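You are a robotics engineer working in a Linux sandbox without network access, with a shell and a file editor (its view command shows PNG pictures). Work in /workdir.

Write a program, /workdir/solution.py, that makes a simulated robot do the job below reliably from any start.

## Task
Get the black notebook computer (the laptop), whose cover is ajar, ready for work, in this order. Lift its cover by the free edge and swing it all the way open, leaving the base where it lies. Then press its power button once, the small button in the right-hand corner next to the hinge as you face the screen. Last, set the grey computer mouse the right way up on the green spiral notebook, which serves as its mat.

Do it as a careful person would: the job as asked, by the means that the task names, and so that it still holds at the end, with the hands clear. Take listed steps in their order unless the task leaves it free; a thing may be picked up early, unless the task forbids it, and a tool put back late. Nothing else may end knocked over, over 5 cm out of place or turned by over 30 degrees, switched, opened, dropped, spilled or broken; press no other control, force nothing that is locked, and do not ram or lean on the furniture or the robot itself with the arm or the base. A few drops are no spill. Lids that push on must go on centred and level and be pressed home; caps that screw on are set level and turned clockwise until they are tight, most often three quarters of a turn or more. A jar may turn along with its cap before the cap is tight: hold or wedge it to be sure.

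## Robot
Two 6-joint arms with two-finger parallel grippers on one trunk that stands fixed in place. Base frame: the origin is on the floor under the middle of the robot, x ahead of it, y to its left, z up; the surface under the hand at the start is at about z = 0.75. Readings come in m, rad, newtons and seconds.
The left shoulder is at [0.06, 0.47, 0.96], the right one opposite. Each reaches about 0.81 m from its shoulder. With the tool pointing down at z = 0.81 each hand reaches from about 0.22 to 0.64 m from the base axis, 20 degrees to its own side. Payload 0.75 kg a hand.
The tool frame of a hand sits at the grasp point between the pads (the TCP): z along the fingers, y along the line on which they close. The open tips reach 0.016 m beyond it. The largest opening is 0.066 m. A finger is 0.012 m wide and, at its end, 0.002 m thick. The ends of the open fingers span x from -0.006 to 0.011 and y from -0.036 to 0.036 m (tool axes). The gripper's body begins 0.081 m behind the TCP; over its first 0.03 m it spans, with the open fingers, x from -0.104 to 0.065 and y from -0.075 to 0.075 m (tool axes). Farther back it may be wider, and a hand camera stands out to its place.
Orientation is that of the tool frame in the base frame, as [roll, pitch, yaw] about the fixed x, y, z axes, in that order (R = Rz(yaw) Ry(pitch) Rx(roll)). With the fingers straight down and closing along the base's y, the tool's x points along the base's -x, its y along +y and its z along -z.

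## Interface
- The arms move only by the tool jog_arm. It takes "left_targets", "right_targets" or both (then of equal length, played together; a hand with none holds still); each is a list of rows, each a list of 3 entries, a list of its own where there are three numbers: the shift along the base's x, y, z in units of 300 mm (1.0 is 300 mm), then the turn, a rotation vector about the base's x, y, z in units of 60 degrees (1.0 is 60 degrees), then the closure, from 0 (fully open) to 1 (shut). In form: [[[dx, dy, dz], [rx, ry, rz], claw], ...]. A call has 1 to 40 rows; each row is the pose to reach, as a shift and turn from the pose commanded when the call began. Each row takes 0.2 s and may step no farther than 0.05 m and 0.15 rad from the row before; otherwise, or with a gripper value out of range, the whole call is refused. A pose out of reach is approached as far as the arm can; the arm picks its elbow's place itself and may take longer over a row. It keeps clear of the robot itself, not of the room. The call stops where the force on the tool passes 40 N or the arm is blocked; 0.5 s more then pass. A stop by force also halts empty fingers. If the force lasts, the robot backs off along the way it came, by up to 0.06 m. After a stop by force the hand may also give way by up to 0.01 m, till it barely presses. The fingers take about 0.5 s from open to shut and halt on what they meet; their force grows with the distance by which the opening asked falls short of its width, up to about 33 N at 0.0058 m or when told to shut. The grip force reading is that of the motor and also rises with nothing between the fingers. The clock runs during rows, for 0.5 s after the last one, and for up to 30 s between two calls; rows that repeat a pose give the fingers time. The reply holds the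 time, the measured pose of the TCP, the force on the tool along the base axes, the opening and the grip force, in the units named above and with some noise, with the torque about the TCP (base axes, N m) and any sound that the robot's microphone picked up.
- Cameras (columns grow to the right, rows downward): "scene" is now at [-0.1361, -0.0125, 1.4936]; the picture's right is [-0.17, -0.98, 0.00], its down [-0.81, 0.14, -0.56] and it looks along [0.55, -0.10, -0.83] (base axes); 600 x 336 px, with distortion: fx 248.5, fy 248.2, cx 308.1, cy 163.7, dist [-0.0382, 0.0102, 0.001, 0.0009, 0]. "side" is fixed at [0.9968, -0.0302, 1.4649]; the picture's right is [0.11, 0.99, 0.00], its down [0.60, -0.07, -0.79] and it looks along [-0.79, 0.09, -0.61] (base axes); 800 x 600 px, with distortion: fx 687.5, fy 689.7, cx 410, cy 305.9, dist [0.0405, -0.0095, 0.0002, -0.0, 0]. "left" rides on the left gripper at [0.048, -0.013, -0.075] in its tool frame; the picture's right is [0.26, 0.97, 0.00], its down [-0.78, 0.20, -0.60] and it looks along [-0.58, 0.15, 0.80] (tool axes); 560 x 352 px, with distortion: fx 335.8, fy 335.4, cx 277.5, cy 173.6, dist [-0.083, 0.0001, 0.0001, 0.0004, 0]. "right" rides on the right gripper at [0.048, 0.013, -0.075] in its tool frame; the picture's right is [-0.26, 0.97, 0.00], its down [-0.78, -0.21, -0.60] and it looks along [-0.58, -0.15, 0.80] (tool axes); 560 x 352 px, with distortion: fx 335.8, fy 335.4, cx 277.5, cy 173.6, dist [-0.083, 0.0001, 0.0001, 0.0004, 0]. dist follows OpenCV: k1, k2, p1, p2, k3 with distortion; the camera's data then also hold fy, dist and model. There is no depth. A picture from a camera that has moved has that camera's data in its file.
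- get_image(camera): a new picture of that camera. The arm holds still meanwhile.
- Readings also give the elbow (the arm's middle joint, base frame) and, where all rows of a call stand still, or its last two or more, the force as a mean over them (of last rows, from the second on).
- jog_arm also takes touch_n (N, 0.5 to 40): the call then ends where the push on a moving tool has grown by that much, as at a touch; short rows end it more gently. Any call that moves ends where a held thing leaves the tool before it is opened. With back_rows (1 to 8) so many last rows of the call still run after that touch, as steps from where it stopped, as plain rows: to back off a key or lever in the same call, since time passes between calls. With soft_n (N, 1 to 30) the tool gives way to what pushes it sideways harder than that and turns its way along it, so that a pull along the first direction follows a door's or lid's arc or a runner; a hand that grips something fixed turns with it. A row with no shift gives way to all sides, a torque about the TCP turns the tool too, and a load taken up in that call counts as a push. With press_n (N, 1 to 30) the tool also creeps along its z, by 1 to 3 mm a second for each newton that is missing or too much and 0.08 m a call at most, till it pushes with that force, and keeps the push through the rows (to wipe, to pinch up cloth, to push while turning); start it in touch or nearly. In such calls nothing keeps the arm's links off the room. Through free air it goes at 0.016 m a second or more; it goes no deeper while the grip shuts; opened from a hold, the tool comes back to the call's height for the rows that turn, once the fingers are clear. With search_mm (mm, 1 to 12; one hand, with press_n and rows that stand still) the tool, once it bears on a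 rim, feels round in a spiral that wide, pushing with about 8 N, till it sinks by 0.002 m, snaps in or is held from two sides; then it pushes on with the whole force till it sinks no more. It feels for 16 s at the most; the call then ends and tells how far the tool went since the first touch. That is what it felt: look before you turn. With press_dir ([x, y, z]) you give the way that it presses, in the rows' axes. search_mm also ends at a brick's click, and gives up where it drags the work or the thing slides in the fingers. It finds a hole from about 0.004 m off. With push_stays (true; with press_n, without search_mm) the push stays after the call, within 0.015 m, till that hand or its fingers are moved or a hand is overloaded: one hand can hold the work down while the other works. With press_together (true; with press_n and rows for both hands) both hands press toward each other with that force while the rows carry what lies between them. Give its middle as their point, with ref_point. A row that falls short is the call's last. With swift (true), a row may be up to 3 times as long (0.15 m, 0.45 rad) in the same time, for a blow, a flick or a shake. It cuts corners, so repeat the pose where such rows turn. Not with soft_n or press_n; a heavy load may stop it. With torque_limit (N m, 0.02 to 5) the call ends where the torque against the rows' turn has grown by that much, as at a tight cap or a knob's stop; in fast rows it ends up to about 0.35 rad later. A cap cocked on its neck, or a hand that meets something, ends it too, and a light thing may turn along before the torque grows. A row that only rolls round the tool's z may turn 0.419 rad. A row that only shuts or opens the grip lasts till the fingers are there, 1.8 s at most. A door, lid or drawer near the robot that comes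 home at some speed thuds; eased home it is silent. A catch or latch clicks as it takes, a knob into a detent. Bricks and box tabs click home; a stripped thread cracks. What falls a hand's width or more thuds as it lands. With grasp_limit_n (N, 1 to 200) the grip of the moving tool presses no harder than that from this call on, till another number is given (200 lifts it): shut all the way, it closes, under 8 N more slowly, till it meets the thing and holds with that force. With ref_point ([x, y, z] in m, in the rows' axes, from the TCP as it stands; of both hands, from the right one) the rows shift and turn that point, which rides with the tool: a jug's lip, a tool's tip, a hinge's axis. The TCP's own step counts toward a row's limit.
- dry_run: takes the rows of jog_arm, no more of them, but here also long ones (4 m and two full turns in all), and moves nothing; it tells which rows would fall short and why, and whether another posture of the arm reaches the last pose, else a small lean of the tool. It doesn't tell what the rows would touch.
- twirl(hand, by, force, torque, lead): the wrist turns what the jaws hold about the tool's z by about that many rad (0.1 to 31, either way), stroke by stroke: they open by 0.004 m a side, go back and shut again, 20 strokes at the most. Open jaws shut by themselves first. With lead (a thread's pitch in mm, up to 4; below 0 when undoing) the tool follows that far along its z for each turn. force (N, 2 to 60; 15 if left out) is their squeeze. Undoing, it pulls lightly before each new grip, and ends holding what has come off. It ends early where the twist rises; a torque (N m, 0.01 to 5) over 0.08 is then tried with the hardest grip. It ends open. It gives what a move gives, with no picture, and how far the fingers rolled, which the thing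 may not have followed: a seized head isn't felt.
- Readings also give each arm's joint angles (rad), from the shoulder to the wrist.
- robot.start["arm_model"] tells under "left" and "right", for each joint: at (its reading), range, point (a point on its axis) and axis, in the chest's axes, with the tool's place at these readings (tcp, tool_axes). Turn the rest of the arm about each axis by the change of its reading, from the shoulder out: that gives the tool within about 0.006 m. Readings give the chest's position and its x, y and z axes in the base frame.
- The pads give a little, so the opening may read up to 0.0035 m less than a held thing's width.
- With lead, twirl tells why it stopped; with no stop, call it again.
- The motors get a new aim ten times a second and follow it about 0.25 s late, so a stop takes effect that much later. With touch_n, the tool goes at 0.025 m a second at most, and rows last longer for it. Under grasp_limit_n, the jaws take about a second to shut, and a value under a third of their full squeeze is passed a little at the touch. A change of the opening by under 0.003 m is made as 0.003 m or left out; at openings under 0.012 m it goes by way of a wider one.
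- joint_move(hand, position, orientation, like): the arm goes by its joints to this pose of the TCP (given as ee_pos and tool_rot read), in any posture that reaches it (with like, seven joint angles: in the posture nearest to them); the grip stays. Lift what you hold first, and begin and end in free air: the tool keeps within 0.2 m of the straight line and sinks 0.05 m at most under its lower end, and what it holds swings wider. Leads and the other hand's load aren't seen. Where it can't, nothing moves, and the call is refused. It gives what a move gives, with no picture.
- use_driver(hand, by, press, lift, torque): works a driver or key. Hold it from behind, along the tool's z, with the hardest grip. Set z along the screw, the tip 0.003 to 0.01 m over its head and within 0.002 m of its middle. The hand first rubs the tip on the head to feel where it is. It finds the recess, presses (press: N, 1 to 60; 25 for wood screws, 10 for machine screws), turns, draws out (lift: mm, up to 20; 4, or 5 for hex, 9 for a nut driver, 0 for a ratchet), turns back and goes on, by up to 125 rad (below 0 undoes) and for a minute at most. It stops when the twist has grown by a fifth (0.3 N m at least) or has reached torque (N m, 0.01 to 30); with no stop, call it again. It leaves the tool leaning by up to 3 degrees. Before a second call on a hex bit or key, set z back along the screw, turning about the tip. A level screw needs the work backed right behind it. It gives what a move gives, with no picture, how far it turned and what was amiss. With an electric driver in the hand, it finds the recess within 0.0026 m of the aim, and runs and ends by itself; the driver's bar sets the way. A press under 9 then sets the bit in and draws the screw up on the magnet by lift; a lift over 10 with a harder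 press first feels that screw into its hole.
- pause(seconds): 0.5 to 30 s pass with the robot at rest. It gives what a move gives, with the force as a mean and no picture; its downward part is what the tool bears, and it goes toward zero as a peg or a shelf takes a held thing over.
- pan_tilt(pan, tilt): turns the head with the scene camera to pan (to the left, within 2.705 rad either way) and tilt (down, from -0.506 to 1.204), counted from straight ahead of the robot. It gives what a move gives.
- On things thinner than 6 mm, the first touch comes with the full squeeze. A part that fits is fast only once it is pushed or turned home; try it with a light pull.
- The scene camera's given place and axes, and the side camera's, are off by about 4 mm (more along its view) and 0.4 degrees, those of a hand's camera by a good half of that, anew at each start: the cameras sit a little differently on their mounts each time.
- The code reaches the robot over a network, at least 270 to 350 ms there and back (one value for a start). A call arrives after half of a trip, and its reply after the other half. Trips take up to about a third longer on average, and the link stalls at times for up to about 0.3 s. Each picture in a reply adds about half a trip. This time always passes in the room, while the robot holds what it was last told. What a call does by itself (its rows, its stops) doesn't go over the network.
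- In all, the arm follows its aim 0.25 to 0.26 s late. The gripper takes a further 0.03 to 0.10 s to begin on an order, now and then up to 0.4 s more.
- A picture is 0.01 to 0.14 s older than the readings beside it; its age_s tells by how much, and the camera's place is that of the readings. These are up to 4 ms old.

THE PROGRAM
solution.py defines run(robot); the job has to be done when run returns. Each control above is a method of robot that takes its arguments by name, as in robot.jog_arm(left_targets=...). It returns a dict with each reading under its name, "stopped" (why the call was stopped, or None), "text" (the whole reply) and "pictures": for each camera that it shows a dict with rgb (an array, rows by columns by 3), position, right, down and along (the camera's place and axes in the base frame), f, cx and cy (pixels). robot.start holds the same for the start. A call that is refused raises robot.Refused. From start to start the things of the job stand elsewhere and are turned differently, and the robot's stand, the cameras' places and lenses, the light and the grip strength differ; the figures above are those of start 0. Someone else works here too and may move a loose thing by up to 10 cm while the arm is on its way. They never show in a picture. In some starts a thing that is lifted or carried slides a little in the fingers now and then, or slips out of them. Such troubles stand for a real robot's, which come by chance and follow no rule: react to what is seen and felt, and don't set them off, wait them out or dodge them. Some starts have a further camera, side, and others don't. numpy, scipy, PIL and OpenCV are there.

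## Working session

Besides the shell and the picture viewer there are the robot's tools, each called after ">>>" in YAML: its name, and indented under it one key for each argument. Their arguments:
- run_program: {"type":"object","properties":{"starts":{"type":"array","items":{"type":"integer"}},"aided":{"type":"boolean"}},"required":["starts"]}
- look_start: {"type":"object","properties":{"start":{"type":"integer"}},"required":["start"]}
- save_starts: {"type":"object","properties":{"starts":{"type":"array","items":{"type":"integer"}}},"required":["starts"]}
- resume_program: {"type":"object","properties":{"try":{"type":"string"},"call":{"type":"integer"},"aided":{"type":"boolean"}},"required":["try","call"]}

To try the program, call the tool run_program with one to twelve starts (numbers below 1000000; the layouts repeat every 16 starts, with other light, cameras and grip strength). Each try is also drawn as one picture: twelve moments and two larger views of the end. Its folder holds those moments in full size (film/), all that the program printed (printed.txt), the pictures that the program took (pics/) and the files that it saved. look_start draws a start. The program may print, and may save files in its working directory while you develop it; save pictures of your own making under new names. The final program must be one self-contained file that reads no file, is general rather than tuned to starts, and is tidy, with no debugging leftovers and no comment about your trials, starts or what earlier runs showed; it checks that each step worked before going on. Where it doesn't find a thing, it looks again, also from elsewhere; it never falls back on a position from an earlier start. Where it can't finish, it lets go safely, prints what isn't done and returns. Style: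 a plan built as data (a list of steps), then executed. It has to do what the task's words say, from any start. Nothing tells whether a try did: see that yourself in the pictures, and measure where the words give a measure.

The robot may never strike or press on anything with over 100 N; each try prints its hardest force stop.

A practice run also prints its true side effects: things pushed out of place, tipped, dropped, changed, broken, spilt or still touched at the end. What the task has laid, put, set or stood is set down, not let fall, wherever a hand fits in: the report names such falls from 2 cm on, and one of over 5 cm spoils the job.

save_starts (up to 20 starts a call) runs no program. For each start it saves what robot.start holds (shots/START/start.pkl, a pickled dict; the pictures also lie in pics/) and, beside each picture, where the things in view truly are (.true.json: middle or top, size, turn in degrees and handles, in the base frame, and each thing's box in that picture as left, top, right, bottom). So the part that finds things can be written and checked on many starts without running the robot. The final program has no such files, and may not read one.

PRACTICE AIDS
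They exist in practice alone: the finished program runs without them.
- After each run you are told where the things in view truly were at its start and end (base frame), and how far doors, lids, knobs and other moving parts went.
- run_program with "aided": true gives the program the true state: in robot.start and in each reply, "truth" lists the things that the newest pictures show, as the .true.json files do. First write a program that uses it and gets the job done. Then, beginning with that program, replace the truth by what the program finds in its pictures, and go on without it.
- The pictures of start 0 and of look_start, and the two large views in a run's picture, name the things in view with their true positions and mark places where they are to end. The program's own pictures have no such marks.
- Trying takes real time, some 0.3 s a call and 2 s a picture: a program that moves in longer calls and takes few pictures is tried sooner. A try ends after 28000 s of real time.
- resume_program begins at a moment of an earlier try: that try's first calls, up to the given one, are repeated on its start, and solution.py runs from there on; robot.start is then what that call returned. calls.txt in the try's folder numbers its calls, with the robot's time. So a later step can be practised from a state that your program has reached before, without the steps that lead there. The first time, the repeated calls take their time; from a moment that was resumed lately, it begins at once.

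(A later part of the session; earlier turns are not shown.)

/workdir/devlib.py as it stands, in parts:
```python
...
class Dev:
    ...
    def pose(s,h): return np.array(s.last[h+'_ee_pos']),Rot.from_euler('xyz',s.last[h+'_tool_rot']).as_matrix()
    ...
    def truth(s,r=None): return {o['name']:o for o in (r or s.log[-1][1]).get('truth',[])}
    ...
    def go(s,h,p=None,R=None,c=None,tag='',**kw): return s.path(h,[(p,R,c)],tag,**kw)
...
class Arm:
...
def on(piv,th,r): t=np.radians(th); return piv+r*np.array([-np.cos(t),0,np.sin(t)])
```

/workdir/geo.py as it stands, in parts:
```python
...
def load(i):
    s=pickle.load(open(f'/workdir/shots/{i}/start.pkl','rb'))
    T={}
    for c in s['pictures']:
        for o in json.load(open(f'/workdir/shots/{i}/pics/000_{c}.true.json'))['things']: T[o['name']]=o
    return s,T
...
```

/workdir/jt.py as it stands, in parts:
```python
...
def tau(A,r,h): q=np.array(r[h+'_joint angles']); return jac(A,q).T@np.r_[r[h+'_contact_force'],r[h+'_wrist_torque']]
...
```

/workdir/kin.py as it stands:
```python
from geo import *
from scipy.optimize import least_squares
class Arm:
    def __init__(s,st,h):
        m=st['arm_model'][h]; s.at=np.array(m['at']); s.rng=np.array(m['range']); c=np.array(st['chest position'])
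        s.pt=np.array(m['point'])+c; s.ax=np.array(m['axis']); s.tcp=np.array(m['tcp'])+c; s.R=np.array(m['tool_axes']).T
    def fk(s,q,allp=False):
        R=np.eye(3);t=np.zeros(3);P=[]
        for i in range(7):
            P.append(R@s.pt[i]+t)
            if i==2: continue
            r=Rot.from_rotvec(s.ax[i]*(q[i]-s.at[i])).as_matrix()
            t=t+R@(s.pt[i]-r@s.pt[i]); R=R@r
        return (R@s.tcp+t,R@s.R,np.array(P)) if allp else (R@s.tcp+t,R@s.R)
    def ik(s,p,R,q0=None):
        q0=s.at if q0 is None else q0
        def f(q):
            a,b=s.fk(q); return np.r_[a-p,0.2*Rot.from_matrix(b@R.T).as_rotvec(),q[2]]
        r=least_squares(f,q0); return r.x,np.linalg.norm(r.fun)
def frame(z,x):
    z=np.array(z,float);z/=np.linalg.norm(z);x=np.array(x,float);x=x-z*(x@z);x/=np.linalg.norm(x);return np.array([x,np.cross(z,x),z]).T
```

```bash
cd /workdir; grep -v '^   q' $(ls -d runs/*|tail -1)/printed.txt | head -68 | sed 's/ L \[.*//; s/  */ /g; s/t=[0-9.]* n=[0-9]* pos//' | cut -c1-150
```

```text
1 r_over  [ 0.3005 -0.2752 0.8742] err [-2.9 -1.2 1.7] [0.5 2.3 1.3] F [12.8, 0.9, -8.5] w 0.0162 0.0 
2 r_low  [ 0.302 -0.2559 0.8027] err [-1.4 -1.9 8.2] [ 0.4 -0.7 -0.5] F [-8.4, -4.0, 8.9] w 0.0162 0.1 
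3 r_in  [ 0.3028 -0.2041 0.7899] err [-0.6 -0.1 -2.6] [-0.2 -0.5 0.1] F [-8.7, -4.4, 8.3] w 0.0162 0.2 
4 dn  [ 0.3037 -0.2037 0.7842] err [0.3 0.3 0.3] [-0.1 0. -0.1] F [-9.2, -2.2, 11.0] w 0.0161 0.0 
5 dn  [ 0.3055 -0.2025 0.7838] err [2.1 1.5 5.6] [ 0.6 -0.2 -0. ] F [-10.2, -3.8, 19.3] w 0.0153 0.1 
 lid 19.9 [0. 0. 0.] 0.0 tilt 0
6 l_over  [ 0.2863 -0.0214 0.9639] err [-0.1 3.1 2.8] [0.2 1.3 0.3] F [-0.3, -3.4, 4.8] w 0.066 0.1 
8 l_front  [ 0.2626 -0.0258 0.8882] err [ 1. -1.3 1. ] [-0.1 -0.3 -0.7] F [0.9, -3.3, 4.3] w 0.066 0.0 
10 l_in  [ 0.2787 -0.0243 0.854 ] err [-3. 0.2 -0.9] [ 0.2 -0.1 -0.6] F [-0.9, 0.2, 5.7] w 0.066 0.0 
11 pinch  [ 0.278 -0.0233 0.8515] err [-0.7 1. -2.5] [ 0.4 0.3 -0. ] F [-2.0, 6.5, 4.2] w 0.0117 9.7 
 lid 19.7 [1. 0. 0.] 0.0 tilt 0
12 pre  [ 0.2779 -0.0232 0.8513] err [-0.1 0.1 -8.2] [ 0.7 -0.2 -0.3] F [0.5, 2.3, -1.9] w 0.0118 9.6 
13 pre  [ 0.2777 -0.0228 0.851 ] err [-0.2 0.4 -8.3] [ 0.8 0. -0.3] F [3.6, -5.4, -8.7] w 0.0119 10.8 
14 pre  [ 0.2769 -0.0208 0.8511] err [-0.8 2. -7.9] [0.7 0.6 0.3] F [4.2, -9.0, -13.2] w 0.0121 11.6 
15 pre  [ 0.2761 -0.019 0.8512] err [-0.8 1.8 -7.9] [1. 0.4 0.1] F [3.5, -4.9, -17.3] w 0.0123 12.0 
16 pre  [ 0.2753 -0.0169 0.8517] err [-0.8 2.1 -7.5] [0.6 0.5 0.3] F [2.3, -8.4, -22.8] w 0.0125 12.5 
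17 pre  [ 0.2749 -0.0149 0.852 ] err [-0.4 2. -7.7] [0.9 0.2 0.1] F [4.4, -9.1, -27.0] w 0.0125 12.1 
18 pre  [ 0.2749 -0.0148 0.8528] err [ 0. 0.1 -7.2] [ 0.8 0.2 -0.1] F [3.5, -11.2, -31.3] w 0.0125 12.6 
19 pre  [ 0.2747 -0.0142 0.8536] err [-0.2 0.6 -7.2] [0.7 0.3 0.3] F [4.9, -17.2, -34.8] w 0.0125 9.8 
 lid 20.3 [-1. 4. 0.] 0.02 tilt 0
20 arc26  [ 0.2842 -0.0248 0.8629] err [ -3.6 5.2 -11.4] [2.1 0.3 0.6] F [-3.9, -6.9, -31.9] w 0.0114 8.8 
 lid 22.6 [ 4. -3. 0.] 0.01 tilt 0
21 arc30  [ 0.2878 -0.0298 0.8668] err [ -5.7 0.2 -18.2] [ 1.6 -0.3 0.1] F [0.4, 3.3, -1.1] w 0.0111 8.0 stopped in row 5 (left hand): the arm was blo
 lid 23.7 [ 6. -6. 0.] 0.01 tilt 0
22 arc31  [ 0.2877 -0.0293 0.8672] err [ -8.4 0.7 -22.2] [ 1.9 0.6 -0.4] F [-2.1, -11.7, -12.3] w 0.0116 9.1 
 lid 23.7 [ 6. -6. 0.] 0.01 tilt 0
23 arc31  [ 0.2938 -0.0253 0.8678] err [ -2.5 4.7 -21.8] [ 2.4 1.3 -0. ] F [-2.7, -8.9, -23.9] w 0.0118 10.5 
 lid 23.8 [12. -6. 0.] 0.03 tilt 0
24 arc32  [ 0.2987 -0.0275 0.873 ] err [ 0.8 2.5 -19.4] [2. 0.7 0.2] F [-0.6, -16.1, -30.7] w 0.0112 8.1 
 lid 25.1 [15. -7. 0.] 0.02 tilt 0
25 arc33  [ 0.3011 -0.0297 0.8758] err [ -0.7 0.3 -22.6] [2. 0.5 0.2] F [2.3, -1.0, -2.0] w 0.011 7.2 stopped in row 5 (left hand): the arm was blocke
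 lid 26.0 [16. -8. 0.] 0.02 tilt 0
26 arc34  [ 0.3006 -0.0288 0.8761] err [ -3.3 1.2 -25.4] [2.3 0.6 0.1] F [4.1, -23.7, -15.0] w 0.0111 10.9 
 lid 26.1 [15. -8. 0.] 0.02 tilt 0
27 arc34  [ 0.3004 -0.0269 0.8766] err [ -3.5 3.1 -25. ] [ 2.8 1. -0.3] F [1.7, -19.4, -25.9] w 0.0112 10.9 
 lid 26.1 [15. -7. 0.] 0.03 tilt 0
28 arc35  [ 0.3007 -0.027 0.8768] err [ -3.4 3. -25.1] [ 2.8 1. -0.3] F [-1.0, 4.9, -2.4] w 0.0112 10.9 stopped in row 6 (left hand): the force on the
 lid 26.3 [15. -7. 0.] 0.03 tilt 0
29 arc35  [ 0.3009 -0.0271 0.877 ] err [ -3.4 2.9 -25.1] [ 2.4 1.1 -0.1] F [0.1, -7.0, -13.4] w 0.0111 10.5 
 lid 26.3 [15. -7. 0.] 0.03 tilt 0
30 arc35  [ 0.3011 -0.0273 0.8773] err [ -3.4 2.7 -25.1] [ 2.5 1. -0. ] F [1.5, -10.1, -26.2] w 0.0111 10.6 
 lid 26.3 [16. -7. 0.] 0.03 tilt 0
31 arc35  [ 0.3031 -0.0288 0.8801] err [ -1.6 1.2 -22.6] [ 2.5 0.8 -0.2] F [-1.2, 7.0, -1.8] w 0.0108 9.6 stopped in row 6 (left hand): the arm was bl
32 unload  [ 0.3044 -0.0306 0.8797] err [ 1.3 -1.8 14.6] [-1.2 -0.6 0.4] F [-2.7, -0.6, 10.0] w 0.0108 8.9 
 lid 27.1 [17. -9. 0.] 0.02 tilt 0
33 open  [ 0.3035 -0.0306 0.8748] err [-0.9 0. -4.9] [-0.2 0.2 0. ] F [0.4, -5.5, 5.0] w 0.0525 0.0 
 lid 27.1 [17. -9. 0.] 0.02 tilt 0
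34 out  [ 0.2641 -0.0269 0.9066] err [ 0.5 3.1 -24.6] [ 2.6 0.8 -0.3] F [2.3, -2.7, -8.8] w 0.0525 0.1 
 lid 27.1 [17. -9. 0.] 0.02 tilt 0
35 away  [0.1854 0.0874 0.9225] err [ 1.3 -5.7 15.9] [-1.1 -0.4 0.1] F [1.8, -14.4, -3.9] w 0.0525 0.1 
36 r_off  [ 0.3028 -0.2724 0.9755] err [-0.6 1.6 -7. ] [-0.1 1.3 0.1] F [-2.3, 1.5, -9.6] w 0.0162 0.0 
37 l_over2  [0.2797 0.0992 0.894 ] err [-5.8 3.7 7. ] [0. 1.9 0.6] F [-9.9, 11.7, -0.5] w 0.0 13.4 
38 l_low  [0.2849 0.0772 0.8057] err [-0.6 1.7 3.7] [-0. 0.6 0.2] F [-10.8, 15.8, 11.5] w 0.0 13.4 
39 dn  [0.2852 0.0753 0.7994] err [-0.3 -0.2 -0.3] [-0.1 0.2 0.3] F [-11.7, 15.0, 11.1] w 0.0 13.1 
40 dn  [0.2857 0.0744 0.7952] err [ 0.2 -1.1 1.8] [-0.2 -0.1 0.2] F [-9.2, 10.7, 12.2] w 0.0 13.6 
41 dn  [0.2841 0.0747 0.7888] err [-1.4 -0.8 -0.4] [ 0.2 0. -0.3] F [-12.1, 12.1, 11.9] w 0.0 12.9 
42 dn  [0.2853 0.0735 0.7832] err [-0.2 -2. 0.4] [-0.4 0. -0.5] F [-7.2, 5.9, 11.5] w 0.0 12.8 
43 dn  [0.2868 0.0732 0.7779] err [ 1.3 -2.3 0.7] [-0.4 -0.3 0. ] F [-4.4, 2.2, 12.3] w 0.0 13.1 
44 dn  [0.2865 0.0734 0.774 ] err [ 1. -2.1 2.1] [-0.2 -0.5 -0.2] F [-3.7, -0.1, 11.2] w 0.0 13.2 
45 dn  [0.2865 0.0743 0.7694] err [ 1. -1.2 1.4] [-0.1 -0.5 -0.3] F [0.0, -6.4, 11.1] w 0.0 13.0 
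46 dn  [0.2864 0.074 0.7683] err [ 0.9 -1.5 4.9] [-0.6 -0.2 -0.5] F [-2.5, -1.3, 17.9] w 0.0 13.0 
47 dn  [0.2866 0.0739 0.7682] err [ 0.2 -0.1 3.6] [-0.1 0.1 0.1] F [-5.6, 3.9, 26.1] w 0.0 13.3 
 lid 4.7 [ 37. -37. 0.] 0.09 tilt 0
48 r_over2  [ 0.2518 -0.0405 0.9245] err [ 4.6 -7.7 4.2] [-2.2 -0.8 1. ] F [-2.5, -12.8, 1.7] w 0.066 0.1 
50 r_in  [ 0.2955 -0.03 0.8875] err [-2.9 2.8 1. ] [0. 0.1 0.4] F [-3.7, -12.3, 3.3] w 0.066 0.1 
 lid 4.7 [ 37. -37. 0.] 0.09 tilt 0
52 arc29  [ 0.3174 -0.0309 0.9005] err [-2.5 1.2 -9.8] [-0.7 0. 0.5] F [-2.6, -9.0, -5.0] w 0.066 0.0 
 lid 4.7 [ 37. -37. 0.] 0.09 tilt 0
```

```bash
cd /workdir; python3 -c "
from jt import *
L=pickle.load(open('runs/007_start0/log.pkl','rb'));A=Arm(L[0][1],'left')
for i in (5,10,11,13,15,17,19,20,21,24,25,27,32,34):
    r=L[i][1]; T={o['name']:o for o in r['truth']}; print(i,r['left_joint angles'],tau(A,r,'left'),r['left_wrist_torque'],'R',r['right_contact_force'],r['right_ee_pos'],T['laptop']['foot_top_z'])
"
```

```text
5 [0.855, -0.023, 0.0, 1.415, -0.002, 1.761, 0.855] [-0.14  0.02  0.   -1.11  0.01 -0.65 -0.03] [0.06, 0.19, -0.03] R [-10.2, -3.8, 19.3] [0.3055, -0.2025, 0.7838] [0.75, 0.771]
10 [1.395, 0.572, 0.0, 1.751, -1.384, 0.717, 0.724] [ 0.06 -2.89  0.   -1.6  -0.42  0.72  0.06] [0.1, -0.21, 0.34] R [-9.5, -3.8, 17.6] [0.3055, -0.2025, 0.7837] [0.75, 0.771]
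11 [1.395, 0.576, 0.0, 1.751, -1.375, 0.717, 0.717] [-0.31 -1.56  0.    0.81  0.15  0.83 -0.  ] [-0.1, 0.0, -0.12] R [-9.9, -2.6, 17.7] [0.3055, -0.2025, 0.7837] [0.75, 0.771]
13 [1.395, 0.576, 0.0, 1.747, -1.354, 0.717, 0.67] [-0.23  3.63  0.    0.47 -0.07 -1.18 -0.08] [-0.26, -0.1, -0.37] R [-9.8, -2.2, 17.3] [0.3054, -0.2023, 0.7838] [0.75, 0.771]
15 [1.396, 0.567, 0.0, 1.744, -1.295, 0.724, 0.607] [-0.23  7.94  0.    3.09  0.83 -1.8   0.04] [-0.45, -0.01, -0.43] R [-7.5, -1.0, 15.7] [0.3055, -0.2019, 0.7839] [0.75, 0.771]
17 [1.396, 0.559, 0.0, 1.742, -1.25, 0.737, 0.559] [ 0.22 12.39  0.    4.56  1.41 -2.85  0.07] [-0.48, -0.01, -0.4] R [-7.8, -1.0, 13.0] [0.3056, -0.2017, 0.7839] [0.75, 0.771]
19 [1.395, 0.559, 0.0, 1.724, -1.196, 0.75, 0.492] [ 1.78 15.55  0.    4.3   1.57 -4.47  0.04] [-0.48, 0.05, -0.46] R [-7.2, -1.5, 14.5] [0.3056, -0.2016, 0.7839] [0.75, 0.771]
20 [1.375, 0.559, 0.0, 1.702, -1.23, 0.721, 0.56] [ 3.12 16.51  0.    8.49  2.95 -2.56  0.03] [0.26, -0.07, 0.36] R [-5.3, -4.5, 12.9] [0.3084, -0.203, 0.7836] [0.75, 0.771]
21 [1.367, 0.559, 0.0, 1.682, -1.211, 0.707, 0.531] [-0.67  0.66  0.    1.13  0.19  0.2  -0.  ] [-0.24, 0.04, -0.28] R [-3.6, -0.8, 2.5] [0.3082, -0.2028, 0.7838] [0.75, 0.771]
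24 [1.333, 0.543, 0.0, 1.665, -1.14, 0.686, 0.443] [ 4.11 15.36  0.    5.53  2.11 -3.48 -0.  ] [0.1, 0.13, 0.03] R [-2.9, -1.0, 3.6] [0.3081, -0.2028, 0.7839] [0.75, 0.771]
25 [1.328, 0.543, 0.0, 1.649, -1.114, 0.686, 0.412] [-0.83  0.89  0.    0.14 -0.15 -0.01 -0.06] [-0.04, -0.11, -0.08] R [-2.1, -1.5, 0.6] [0.3082, -0.2029, 0.7839] [0.75, 0.771]
27 [1.321, 0.532, 0.0, 1.655, -1.077, 0.679, 0.367] [ 3.55 12.4   0.    2.74  1.12 -3.14  0.01] [0.09, -0.39, 0.27] R [-2.6, -0.9, 1.0] [0.3082, -0.2029, 0.7839] [0.75, 0.771]
32 [1.318, 0.538, 0.0, 1.646, -1.108, 0.675, 0.407] [ 1.04 -5.15  0.   -3.08 -0.8   0.44 -0.03] [0.38, -0.29, 0.46] R [-2.9, -0.5, 0.1] [0.3082, -0.2029, 0.7839] [0.75, 0.771]
34 [1.401, 0.463, 0.0, 1.653, -0.984, 0.785, 0.305] [-0.24  4.2   0.    1.81  0.46 -0.76 -0.06] [-0.26, 0.05, -0.35] R [-2.5, -1.0, 1.2] [0.3083, -0.2029, 0.7839] [0.75, 0.771]
```

```bash
cd /workdir; cat > e5.py <<'EOF'
def main(d):
    T=d.truth(); piv=np.array(T['laptop lid']['pivot']); h='right'; R=np.diag([-1.,1,-1])
    p=on(piv,20,.22)+[0,-.15-piv[1]-.0,.016+.007]
    d.go(h,p+[0,0,.06],R,1); d.go(h,p+[0,0,.02],R,1,step=.01); d.go(h,p+[0,0,.012],R,1,step=.01,hold=2)
    out=[]; a0=d.truth()['laptop lid']['now']
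    for k in range(14):
        out.append((d.last[h+'_contact_force'][2],d.truth()['laptop lid']['now']))
        if out[-1][1]<a0-3 or d.last['stopped']: break
        d.go(h,d.pose(h)[0]+[-.001,0,-.005],step=.005,hold=2)
    __builtins__['print'](out) if isinstance(__builtins__,dict) else __builtins__.print(out)
def print(*a,**k): pass
EOF
cat devlib.py e5.py > solution.py
```

```text
(no output)
```

>>> run_program:
  starts: [0,16,32,5,21,4,12,1,2,3,13,7]
  aided: true

```text
start 0: the program ran to its end; ended at 15 s after 9 calls; force stops 0; side effects: laptop lid is still touched; picture: runs/008_start0/film.png
truly, at the start (base frame, m): laptop lid middle [0.382, -0.03, 0.813], turned to 19.9 degrees (shut 0.0, open 105.0); computer mouse middle [0.28, 0.32, 0.769], turned 12.0 degrees; notebook middle [0.445, 0.27, 0.756], turned -90.0 degrees; laptop middle [0.375, -0.03, 0.76], turned 90.0 degrees
truly, at the end (base frame, m): laptop lid middle [0.379, -0.03, 0.805], turned to 15.8 degrees (shut 0.0, open 105.0); computer mouse middle [0.28, 0.32, 0.769], turned 12.0 degrees; notebook middle [0.445, 0.27, 0.756], turned -90.0 degrees; laptop middle [0.375, -0.03, 0.76], turned 90.0 degrees
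truly, parts that move: laptop lid turns from 0 (shut) to 105 (open) degrees: 19.9 at the start, 15.8 to 19.9 on the way, 15.8 at the end
[(4.7, 19.9), (5.5, 19.9), (8.0, 19.9), (11.3, 19.5), (13.0, 18.5), (13.3, 17.2), (13.7, 15.8)]

start 16: the program ran to its end; ended at 15 s after 9 calls; force stops 0; side effects: laptop lid is still touched; picture: runs/008_start16/film.png
truly, at the start (base frame, m): laptop lid middle [0.382, -0.03, 0.813], turned to 20.0 degrees (shut 0.0, open 105.0); computer mouse middle [0.28, 0.32, 0.769], turned 12.0 degrees; notebook middle [0.445, 0.27, 0.756], turned -90.0 degrees; laptop middle [0.375, -0.03, 0.76], turned 90.0 degrees
truly, at the end (base frame, m): laptop lid middle [0.38, -0.03, 0.806], turned to 16.7 degrees (shut 0.0, open 105.0); computer mouse middle [0.28, 0.32, 0.769], turned 12.0 degrees; notebook middle [0.445, 0.27, 0.756], turned -90.0 degrees; laptop middle [0.375, -0.03, 0.76], turned 90.0 degrees
truly, parts that move: laptop lid turns from 0 (shut) to 105 (open) degrees: 20 at the start, 16.7 to 20 on the way, 16.7 at the end
[(5.2, 20.0), (7.1, 20.0), (7.0, 20.0), (12.5, 19.8), (15.7, 19.2), (15.5, 18.0), (14.7, 16.7)]

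start 32: the program ran to its end; ended at 16 s after 9 calls; force stops 0; side effects: laptop lid is still touched; picture: runs/008_start32/film.png
truly, at the start (base frame, m): laptop lid middle [0.382, -0.03, 0.813], turned to 19.8 degrees (shut 0.0, open 105.0); computer mouse middle [0.28, 0.32, 0.769], turned 12.0 degrees; notebook middle [0.445, 0.27, 0.756], turned -90.0 degrees; laptop middle [0.375, -0.03, 0.76], turned 90.0 degrees
truly, at the end (base frame, m): laptop lid middle [0.379, -0.03, 0.805], turned to 15.8 degrees (shut 0.0, open 105.0); computer mouse middle [0.28, 0.32, 0.769], turned 12.0 degrees; notebook middle [0.445, 0.27, 0.756], turned -90.0 degrees; laptop middle [0.375, -0.03, 0.76], turned 90.0 degrees
truly, parts that move: laptop lid turns from 0 (shut) to 105 (open) degrees: 19.8 at the start, 15.8 to 19.8 on the way, 15.8 at the end
[(2.1, 19.8), (6.4, 19.8), (6.5, 19.8), (10.0, 19.5), (9.5, 18.1), (9.4, 17.0), (8.7, 15.8)]

start 5: the program ran to its end; ended at 15 s after 9 calls; force stops 0; side effects: laptop lid is still touched; picture: runs/008_start5/film.png
truly, at the start (base frame, m): laptop lid middle [0.382, -0.08, 0.813], turned to 19.9 degrees (shut 0.0, open 105.0); computer mouse middle [0.289, 0.209, 0.769], turned -176.0 degrees; notebook middle [0.445, 0.22, 0.756], turned -90.0 degrees; laptop middle [0.375, -0.08, 0.76], turned 90.0 degrees
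truly, at the end (base frame, m): laptop lid middle [0.38, -0.08, 0.806], turned to 16.6 degrees (shut 0.0, open 105.0); computer mouse middle [0.289, 0.209, 0.769], turned -176.0 degrees; notebook middle [0.445, 0.22, 0.756], turned -90.0 degrees; laptop middle [0.375, -0.08, 0.76], turned 90.0 degrees
truly, parts that move: laptop lid turns from 0 (shut) to 105 (open) degrees: 19.9 at the start, 16.6 to 19.9 on the way, 16.6 at the end
[(7.1, 19.9), (6.7, 19.9), (7.0, 19.9), (10.5, 19.8), (12.9, 19.1), (11.8, 17.6), (11.7, 16.6)]

start 21: the program ran to its end; ended at 17 s after 10 calls; force stops 0; side effects: laptop lid is still touched; picture: runs/008_start21/film.png
truly, at the start (base frame, m): laptop lid middle [0.382, -0.08, 0.813], turned to 19.9 degrees (shut 0.0, open 105.0); computer mouse middle [0.289, 0.209, 0.769], turned -176.0 degrees; notebook middle [0.445, 0.22, 0.756], turned -90.0 degrees; laptop middle [0.375, -0.08, 0.76], turned 90.0 degrees
truly, at the end (base frame, m): laptop lid middle [0.379, -0.08, 0.804], turned to 15.5 degrees (shut 0.0, open 105.0); computer mouse middle [0.289, 0.209, 0.769], turned -176.0 degrees; notebook middle [0.445, 0.22, 0.756], turned -90.0 degrees; laptop middle [0.375, -0.08, 0.76], turned 90.0 degrees
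truly, parts that move: laptop lid turns from 0 (shut) to 105 (open) degrees: 19.9 at the start, 15.5 to 19.9 on the way, 15.5 at the end
[(2.1, 19.9), (6.8, 19.9), (5.1, 19.9), (7.4, 19.9), (12.3, 19.2), (13.6, 18.2), (13.7, 17.0), (14.4, 15.5)]

start 4: the program ran to its end; ended at 16 s after 9 calls; force stops 0; side effects: laptop lid is still touched; picture: runs/008_start4/film.png
truly, at the start (base frame, m): laptop lid middle [0.432, -0.13, 0.812], turned to 19.8 degrees (shut 0.0, open 105.0); computer mouse middle [0.332, 0.226, 0.769], turned 172.0 degrees; notebook middle [0.495, 0.17, 0.756], turned -90.0 degrees; laptop middle [0.425, -0.13, 0.76], turned 90.0 degrees
truly, at the end (base frame, m): laptop lid middle [0.43, -0.13, 0.805], turned to 15.8 degrees (shut 0.0, open 105.0); computer mouse middle [0.332, 0.226, 0.769], turned 172.0 degrees; notebook middle [0.495, 0.17, 0.756], turned -90.0 degrees; laptop middle [0.425, -0.13, 0.76], turned 90.0 degrees
truly, parts that move: laptop lid turns from 0 (shut) to 105 (open) degrees: 19.8 at the start, 15.8 to 19.8 on the way, 15.8 at the end
[(5.9, 19.8), (5.7, 19.8), (6.3, 19.8), (8.9, 19.4), (9.6, 18.3), (9.3, 16.9), (8.7, 15.9)]

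start 12: the program ran to its end; ended at 15 s after 9 calls; force stops 0; side effects: laptop lid is still touched; picture: runs/008_start12/film.png
truly, at the start (base frame, m): laptop lid middle [0.332, -0.13, 0.813], turned to 20.0 degrees (shut 0.0, open 105.0); computer mouse middle [0.236, 0.2, 0.769], turned 14.0 degrees; notebook middle [0.409, 0.181, 0.756], turned 89.0 degrees; laptop middle [0.325, -0.13, 0.76], turned 90.0 degrees
truly, at the end (base frame, m): laptop lid middle [0.33, -0.13, 0.806], turned to 16.4 degrees (shut 0.0, open 105.0); computer mouse middle [0.236, 0.2, 0.769], turned 14.0 degrees; notebook middle [0.409, 0.181, 0.756], turned 89.0 degrees; laptop middle [0.325, -0.13, 0.76], turned 90.0 degrees
truly, parts that move: laptop lid turns from 0 (shut) to 105 (open) degrees: 20 at the start, 16.4 to 20 on the way, 16.4 at the end
[(6.5, 20.0), (6.4, 20.0), (7.2, 20.0), (12.1, 19.7), (14.3, 19.1), (14.4, 17.7), (14.1, 16.4)]

start 1: the program ran to its end; ended at 15 s after 9 calls; force stops 0; side effects: laptop lid is still touched; picture: runs/008_start1/film.png
truly, at the start (base frame, m): laptop lid middle [0.382, -0.13, 0.813], turned to 19.9 degrees (shut 0.0, open 105.0); computer mouse middle [0.293, 0.272, 0.769], turned 3.0 degrees; notebook middle [0.445, 0.17, 0.756], turned -90.0 degrees; laptop middle [0.375, -0.13, 0.76], turned 90.0 degrees
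truly, at the end (base frame, m): laptop lid middle [0.38, -0.13, 0.805], turned to 16.0 degrees (shut 0.0, open 105.0); computer mouse middle [0.293, 0.272, 0.769], turned 3.0 degrees; notebook middle [0.445, 0.17, 0.756], turned -90.0 degrees; laptop middle [0.375, -0.13, 0.76], turned 90.0 degrees
truly, parts that move: laptop lid turns from 0 (shut) to 105 (open) degrees: 19.9 at the start, 16 to 19.9 on the way, 16 at the end
[(4.5, 19.9), (3.5, 19.9), (6.5, 19.9), (11.8, 19.5), (13.0, 18.3), (13.9, 17.2), (14.0, 16.0)]

start 2: the program ran to its end; ended at 16 s after 9 calls; force stops 0; side effects: laptop lid is still touched; picture: runs/008_start2/film.png
truly, at the start (base frame, m): laptop lid middle [0.382, -0.03, 0.813], turned to 20.0 degrees (shut 0.0, open 105.0); computer mouse middle [0.282, 0.36, 0.769], turned 9.0 degrees; notebook middle [0.445, 0.27, 0.756], turned -90.0 degrees; laptop middle [0.375, -0.03, 0.76], turned 90.0 degrees
truly, at the end (base frame, m): laptop lid middle [0.38, -0.03, 0.805], turned to 16.1 degrees (shut 0.0, open 105.0); computer mouse middle [0.282, 0.36, 0.769], turned 9.0 degrees; notebook middle [0.445, 0.27, 0.756], turned -90.0 degrees; laptop middle [0.375, -0.03, 0.76], turned 90.0 degrees
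truly, parts that move: laptop lid turns from 0 (shut) to 105 (open) degrees: 20 at the start, 16.1 to 20 on the way, 16.1 at the end
[(5.8, 20.0), (6.9, 20.0), (7.5, 20.0), (15.2, 19.7), (15.4, 18.7), (15.7, 17.5), (15.5, 16.1)]

start 3: the program ran to its end; ended at 15 s after 9 calls; force stops 0; side effects: laptop lid is still touched; picture: runs/008_start3/film.png
truly, at the start (base frame, m): laptop lid middle [0.382, -0.13, 0.813], turned to 19.9 degrees (shut 0.0, open 105.0); computer mouse middle [0.275, 0.165, 0.769], turned 0.0 degrees; notebook middle [0.445, 0.17, 0.756], turned -90.0 degrees; laptop middle [0.375, -0.13, 0.76], turned 90.0 degrees
truly, at the end (base frame, m): laptop lid middle [0.38, -0.13, 0.805], turned to 15.8 degrees (shut 0.0, open 105.0); computer mouse middle [0.275, 0.165, 0.769], turned 0.0 degrees; notebook middle [0.445, 0.17, 0.756], turned -90.0 degrees; laptop middle [0.375, -0.13, 0.76], turned 90.0 degrees
truly, parts that move: laptop lid turns from 0 (shut) to 105 (open) degrees: 19.9 at the start, 15.8 to 19.9 on the way, 15.8 at the end
[(5.7, 19.9), (6.1, 19.9), (7.3, 19.9), (11.0, 19.6), (11.5, 18.6), (11.3, 17.5), (10.9, 16.0)]

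start 13: the program ran to its end; ended at 15 s after 9 calls; force stops 0; side effects: laptop lid is still touched; picture: runs/008_start13/film.png
truly, at the start (base frame, m): laptop lid middle [0.332, -0.13, 0.813], turned to 20.0 degrees (shut 0.0, open 105.0); computer mouse middle [0.245, 0.15, 0.769], turned 0.0 degrees; notebook middle [0.41, 0.169, 0.756], turned 98.0 degrees; laptop middle [0.325, -0.13, 0.76], turned 90.0 degrees
truly, at the end (base frame, m): laptop lid middle [0.33, -0.13, 0.806], turned to 16.5 degrees (shut 0.0, open 105.0); computer mouse middle [0.245, 0.15, 0.769], turned 0.0 degrees; notebook middle [0.41, 0.169, 0.756], turned 98.0 degrees; laptop middle [0.325, -0.13, 0.76], turned 90.0 degrees
truly, parts that move: laptop lid turns from 0 (shut) to 105 (open) degrees: 20 at the start, 16.5 to 20 on the way, 16.5 at the end
[(3.9, 20.0), (7.9, 20.0), (6.0, 20.0), (11.2, 19.7), (13.6, 18.7), (14.0, 17.7), (14.5, 16.5)]

start 7: the program ran to its end; ended at 15 s after 9 calls; force stops 0; side effects: laptop lid is still touched; picture: runs/008_start7/film.png
truly, at the start (base frame, m): laptop lid middle [0.382, -0.08, 0.813], turned to 19.9 degrees (shut 0.0, open 105.0); computer mouse middle [0.295, 0.2, 0.769], turned 0.0 degrees; notebook middle [0.506, 0.223, 0.756], turned -95.0 degrees; laptop middle [0.375, -0.08, 0.76], turned 90.0 degrees
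truly, at the end (base frame, m): laptop lid middle [0.38, -0.08, 0.805], turned to 16.0 degrees (shut 0.0, open 105.0); computer mouse middle [0.295, 0.2, 0.769], turned 0.0 degrees; notebook middle [0.506, 0.223, 0.756], turned -95.0 degrees; laptop middle [0.375, -0.08, 0.76], turned 90.0 degrees
truly, parts that move: laptop lid turns from 0 (shut) to 105 (open) degrees: 19.9 at the start, 16 to 19.9 on the way, 16 at the end
[(4.6, 19.9), (6.2, 19.9), (6.4, 19.9), (11.7, 19.6), (12.0, 18.6), (12.5, 17.4), (11.6, 16.0)]
```

```bash
cd /workdir && ls && cat devlib.py && cat e4.py
```

```text
clear.py
clear2.py
clear3.py
clear4.py
clear5.py
devlib.py
e1.py
e2.py
e3.py
e4.py
e5.py
geo.py
jt.py
kin.py
mont.py
pics
runs
shots
show.py
solution.py
start0
tmp
import numpy as np, cv2, pickle
from scipy.spatial.transform import Rotation as Rot
np.set_printoptions(precision=4,suppress=True,linewidth=200)
def frame(z,x):
    z=np.array(z,float);z/=np.linalg.norm(z);x=np.array(x,float);x=x-z*(x@z);x/=np.linalg.norm(x);return np.array([x,np.cross(z,x),z]).T
class Dev:
    def __init__(s,robot):
        s.r=robot; s.last=robot.start; s.log=[('start',robot.start)]
        s.claw={h:float(np.clip(1-robot.start[h+'_grip_width']/0.066,0,1)) for h in ('left','right')}
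    def pose(s,h): return np.array(s.last[h+'_ee_pos']),Rot.from_euler('xyz',s.last[h+'_tool_rot']).as_matrix()
    def note(s,tag,r):
        s.log.append((tag,r))
        if 'left_ee_pos' in r: s.last=r
        return r
    def truth(s,r=None): return {o['name']:o for o in (r or s.log[-1][1]).get('truth',[])}
    def path(s,h,way,tag='',step=0.03,turn=0.12,hold=0,**kw):
        p0,R0=s.pose(h); p,R,c=p0,R0,s.claw[h]; rows=[]
        for w in way:
            p1=p if w[0] is None else np.array(w[0],float); R1=R if w[1] is None else w[1]; c1=c if w[2] is None else w[2]
            rv=Rot.from_matrix(R1@R.T).as_rotvec()
            n=max(1,int(np.ceil(max(np.linalg.norm(p1-p)/step,np.linalg.norm(rv)/turn))))
            for k in range(1,n+1):
                f=k/n
                rows.append([((p+(p1-p)*f-p0)/0.3).tolist(),((Rot.from_rotvec(rv*f)*Rot.from_matrix(R@R0.T)).as_rotvec()/(np.pi/3)).tolist(),float(c1)])
            p,R,c=p1,R1,c1
        rows+=[rows[-1]]*hold
        r=s.note(tag,s.r.jog_arm(**{h+'_targets':rows},**kw)); s.claw[h]=c
        a,b=s.pose(h)
        print(f"{len(s.log)-1} {tag} t={r['t']:.1f} n={len(rows)} pos",a,'err',np.round((a-p)*1000,1),np.round(np.degrees(Rot.from_matrix(b@R.T).as_rotvec()),1),'F',r[h+'_contact_force'],'w',r[h+'_grip_width'],r[h+'_grip_force'],r['stopped'] or '',[l for l in r['text'].split('\n') if 'sound' in l.lower() or 'heard' in l.lower()] or '')
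        return r
    def go(s,h,p=None,R=None,c=None,tag='',**kw): return s.path(h,[(p,R,c)],tag,**kw)
    def pic(s,cam,tag=''):
        r=s.note(tag or cam,s.r.get_image(camera=cam)); return r['pictures'][cam]
    def save(s): pickle.dump(s.log,open('log.pkl','wb'))
def run(robot):
    d=Dev(robot)
    try: main(d)
    finally: d.save()
from scipy.optimize import least_squares
class Arm:
    def __init__(s,st,h):
        m=st['arm_model'][h]; s.at=np.array(m['at']); s.rng=np.array(m['range']); c=np.array(st['chest position'])
        s.pt=np.array(m['point'])+c; s.ax=np.array(m['axis']); s.tcp=np.array(m['tcp'])+c; s.R=np.array(m['tool_axes']).T
    def fk(s,q):
        R=np.eye(3);t=np.zeros(3)
        for i in (0,1,3,4,5,6):
            r=cv2.Rodrigues(s.ax[i]*(q[i]-s.at[i]))[0]
            t=t+R@(s.pt[i]-r@s.pt[i]); R=R@r
        return (R@s.tcp+t,R@s.R)
    def ik(s,p,R,q0):
        def f(q):
            a,b=s.fk(q); return np.r_[a-p,0.2*Rot.from_matrix(b@R.T).as_rotvec(),q[2]]
        r=least_squares(f,np.array(q0,float)); return r.x
def ori(el,az,roll):
    el,az=np.radians([el,az]); z=np.array([np.cos(el)*np.cos(az),np.cos(el)*np.sin(az),-np.sin(el)])
    return frame(z,[-np.cos(az)*np.sin(el),-np.sin(az)*np.sin(el),-np.cos(el)])@Rot.from_euler('z',roll,degrees=True).as_matrix()
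def jgo(d,h,p,R,c,seed,tag):
    A=Arm(d.r.start,h); q0=np.array(d.last[h+'_joint angles']); q1=A.ik(p,R,seed); print('   q',q1.round(2))
    W=[A.fk(q0+(q1-q0)*f) for f in np.linspace(0,1,200)]; keep=[W[0]]
    for i,w in enumerate(W[1:]):
        if np.linalg.norm(w[0]-keep[-1][0])>.04 or Rot.from_matrix(w[1]@keep[-1][1].T).magnitude()>.135: keep.append(W[i])
    keep=keep[1:]+[(p,R)]
    for k in range(0,len(keep),36): d.path(h,[(a,b,c) for a,b in keep[k:k+36]],tag,step=.049,turn=.149)
    print('   q',d.last[h+'_joint angles'])
def hook(side,piv,th,pitch,psi,flip,w=.066,depth=.022,off=0):
    p=np.radians(pitch);s=np.radians(psi); z0=np.array([np.cos(p),0,-np.sin(p)]); n=np.array([np.sin(p),0,np.cos(p)])
    z=z0*np.cos(s)+np.array([0,-side,0])*np.sin(s); yv=n*flip; R=np.array([np.cross(yv,z),yv,z]).T
    t=np.radians(th); u=np.array([-np.cos(t),0,np.sin(t)]); v=np.array([np.sin(t),0,np.cos(t)])
    return piv+.2363*u+off*v+n*(w/2+.001)+(z0 if th<pitch and depth>0 else -u)*depth-z*.016,R
def state(d,piv):
    T=d.truth(); print('      lid',T['laptop lid']['now'],np.round((np.array(T['laptop lid']['pivot'])-piv)*1000),T['laptop lid']['axis'][0],'tilt',T.get('laptop',{}).get('tilt'),'L',d.last['left_contact_force'],'R',d.last['right_contact_force'],d.last['left_ee_pos'][2],d.last['right_ee_pos'][2])
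def press(d,h,p,R,n=12):
    f0=d.last[h+'_contact_force'][2]
    for k in range(14):
        f=d.last[h+'_contact_force'][2]-f0
        if f>n-1.5: break
        z=d.pose(h)[0][2]
        if f<3: d.go(h,[p[0],p[1],z-.006],R,tag='dn',step=.003)
        else: d.go(h,d.pose(h)[0]-[0,0,min(.007,(n-f)/1500)],None,tag='dn',step=.003)
def angle(d,h,piv,K):
    p,R=d.pose(h); q=p+R@K-piv; return np.degrees(np.arctan2(q[2],-q[0])),np.hypot(q[0],q[2])
def on(piv,th,r): t=np.radians(th); return piv+r*np.array([-np.cos(t),0,np.sin(t)])
def main(d):
    T=d.truth(); piv=np.array(T['laptop lid']['pivot']); Z=np.array([0,0,1.])
    w=.016; R=ori(27,105,27); tip=piv+[-.241+.055,-.16,0]; p=tip-R@[0,-np.sign(R[2,1])*w/2,.016]
    jgo(d,'right',p+[0,-.07,.09],R,1-w/.066,[0,.5,0,2.4,1.2,1.1,-2.6],'r_over')
    d.go('right',p+[0,-.05,.012],R,tag='r_low')
    d.go('right',p+[0,0,.010],R,tag='r_in',step=.01)
    press(d,'right',p,R)
    state(d,piv)
    jgo(d,'left',*hook(1,piv,20,40,20,1,depth=-.02,off=.07),0,[1.4,.7,0,1.4,-1.1,.8,.4],'l_over');d.pic('left')
    d.go('left',*hook(1,piv,20,40,20,1,depth=-.018,off=-.008),tag='l_front',step=.015);d.pic('left')
    d.go('left',*hook(1,piv,20,40,20,1,w=.015),tag='l_in',step=.008)
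    d.go('left',c=1,tag='pinch',grasp_limit_n=10);state(d,piv)
    K=np.zeros(3); t0,r0=angle(d,'left',piv,K)
    for k in range(8):
        d.go('left',d.pose('left')[0]+.008*Z,tag='pre',step=.004)
        if angle(d,'left',piv,K)[0]>t0+2: break
    for k in range(12):
        state(d,piv); t,r=angle(d,'left',piv,K)
        if t>57: break
        t+=6
        d.go('left',on(piv,t,r0),hook(1,piv,t,40+(t-20)*.35,20,1)[1],tag=f'arc{t:.0f}',step=.005)
    d.go('left',d.pose('left')[0]-.015*Z,tag='unload'); state(d,piv)
    d.go('left',c=.2,tag='open'); state(d,piv)
    d.go('left',on(piv,t,r0+.05),tag='out',step=.01); state(d,piv)
    th=d.truth()['laptop lid']['now']
    d.go('left',d.pose('left')[0]+[-.08,.12,0],tag='away')
    d.path('right',[(p+[0,0,.04],None,None),(p+[0,-.07,.04],None,None),(p+[0,-.07,.2],None,None)],'r_off')
    R=ori(70,-95,85); p=piv+[-.241+.033,.10,0]-R[:,2]*.016
    jgo(d,'left',p+[0,.02,.1],R,1,[1.2,.6,0,1.6,0.2,.6,-2],'l_over2')
    d.go('left',p+.015*Z,R,1,'l_low',grasp_limit_n=200)
    press(d,'left',p,R); state(d,piv)
    jgo(d,'right',*hook(-1,piv,th,45,10,-1,w=.03,depth=-.04),0,[1,.1,0,2,-.8,.8,0],'r_over2');d.pic('right')
    d.go('right',*hook(-1,piv,th,45,10,-1,w=.03),tag='r_in',step=.01);d.pic('side')
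    K=np.array([0,.034,.016])
    for k in range(14):
        state(d,piv); t,r=angle(d,'right',piv,K)
        if d.truth()['laptop lid']['now']>104.5: break
        t=min(t+8,max(104,t+2)); R=hook(-1,piv,t,45-(t-55)*.2,10+(t-55)*.1,-1)[1]
        d.go('right',on(piv,t,.216)-R@K,R,tag=f'arc{t:.0f}',step=.005)
    d.pic('side')
    d.go('right',*hook(-1,piv,105,35,15,-1,depth=-.01,off=-.07),tag='back');state(d,piv)
    d.path('left',[(p+.1*Z,None,None),(p+[0,.15,.2],None,0)],'l_off'); d.pic('scene')
    b=np.array(d.truth()['laptop lid']['pivot'])+[-0.025,-0.155,0]
    R=frame([.36,0,-1],[1,0,0])
    jgo(d,'right',b+[-0.06,0,0.16],R,0,[.6,.4,0,1.8,-.3,.7,-2.3],'over');d.pic('right');d.pic('scene')
    d.go('right',b+[-0.02,0,0.05],R,0,'over');d.pic('right');d.pic('scene')
    d.go('right',None,None,1,'shut',hold=3);d.pic('right');print([o for k,o in d.truth().items() if 'lap' in k]);d.pic('side')
```

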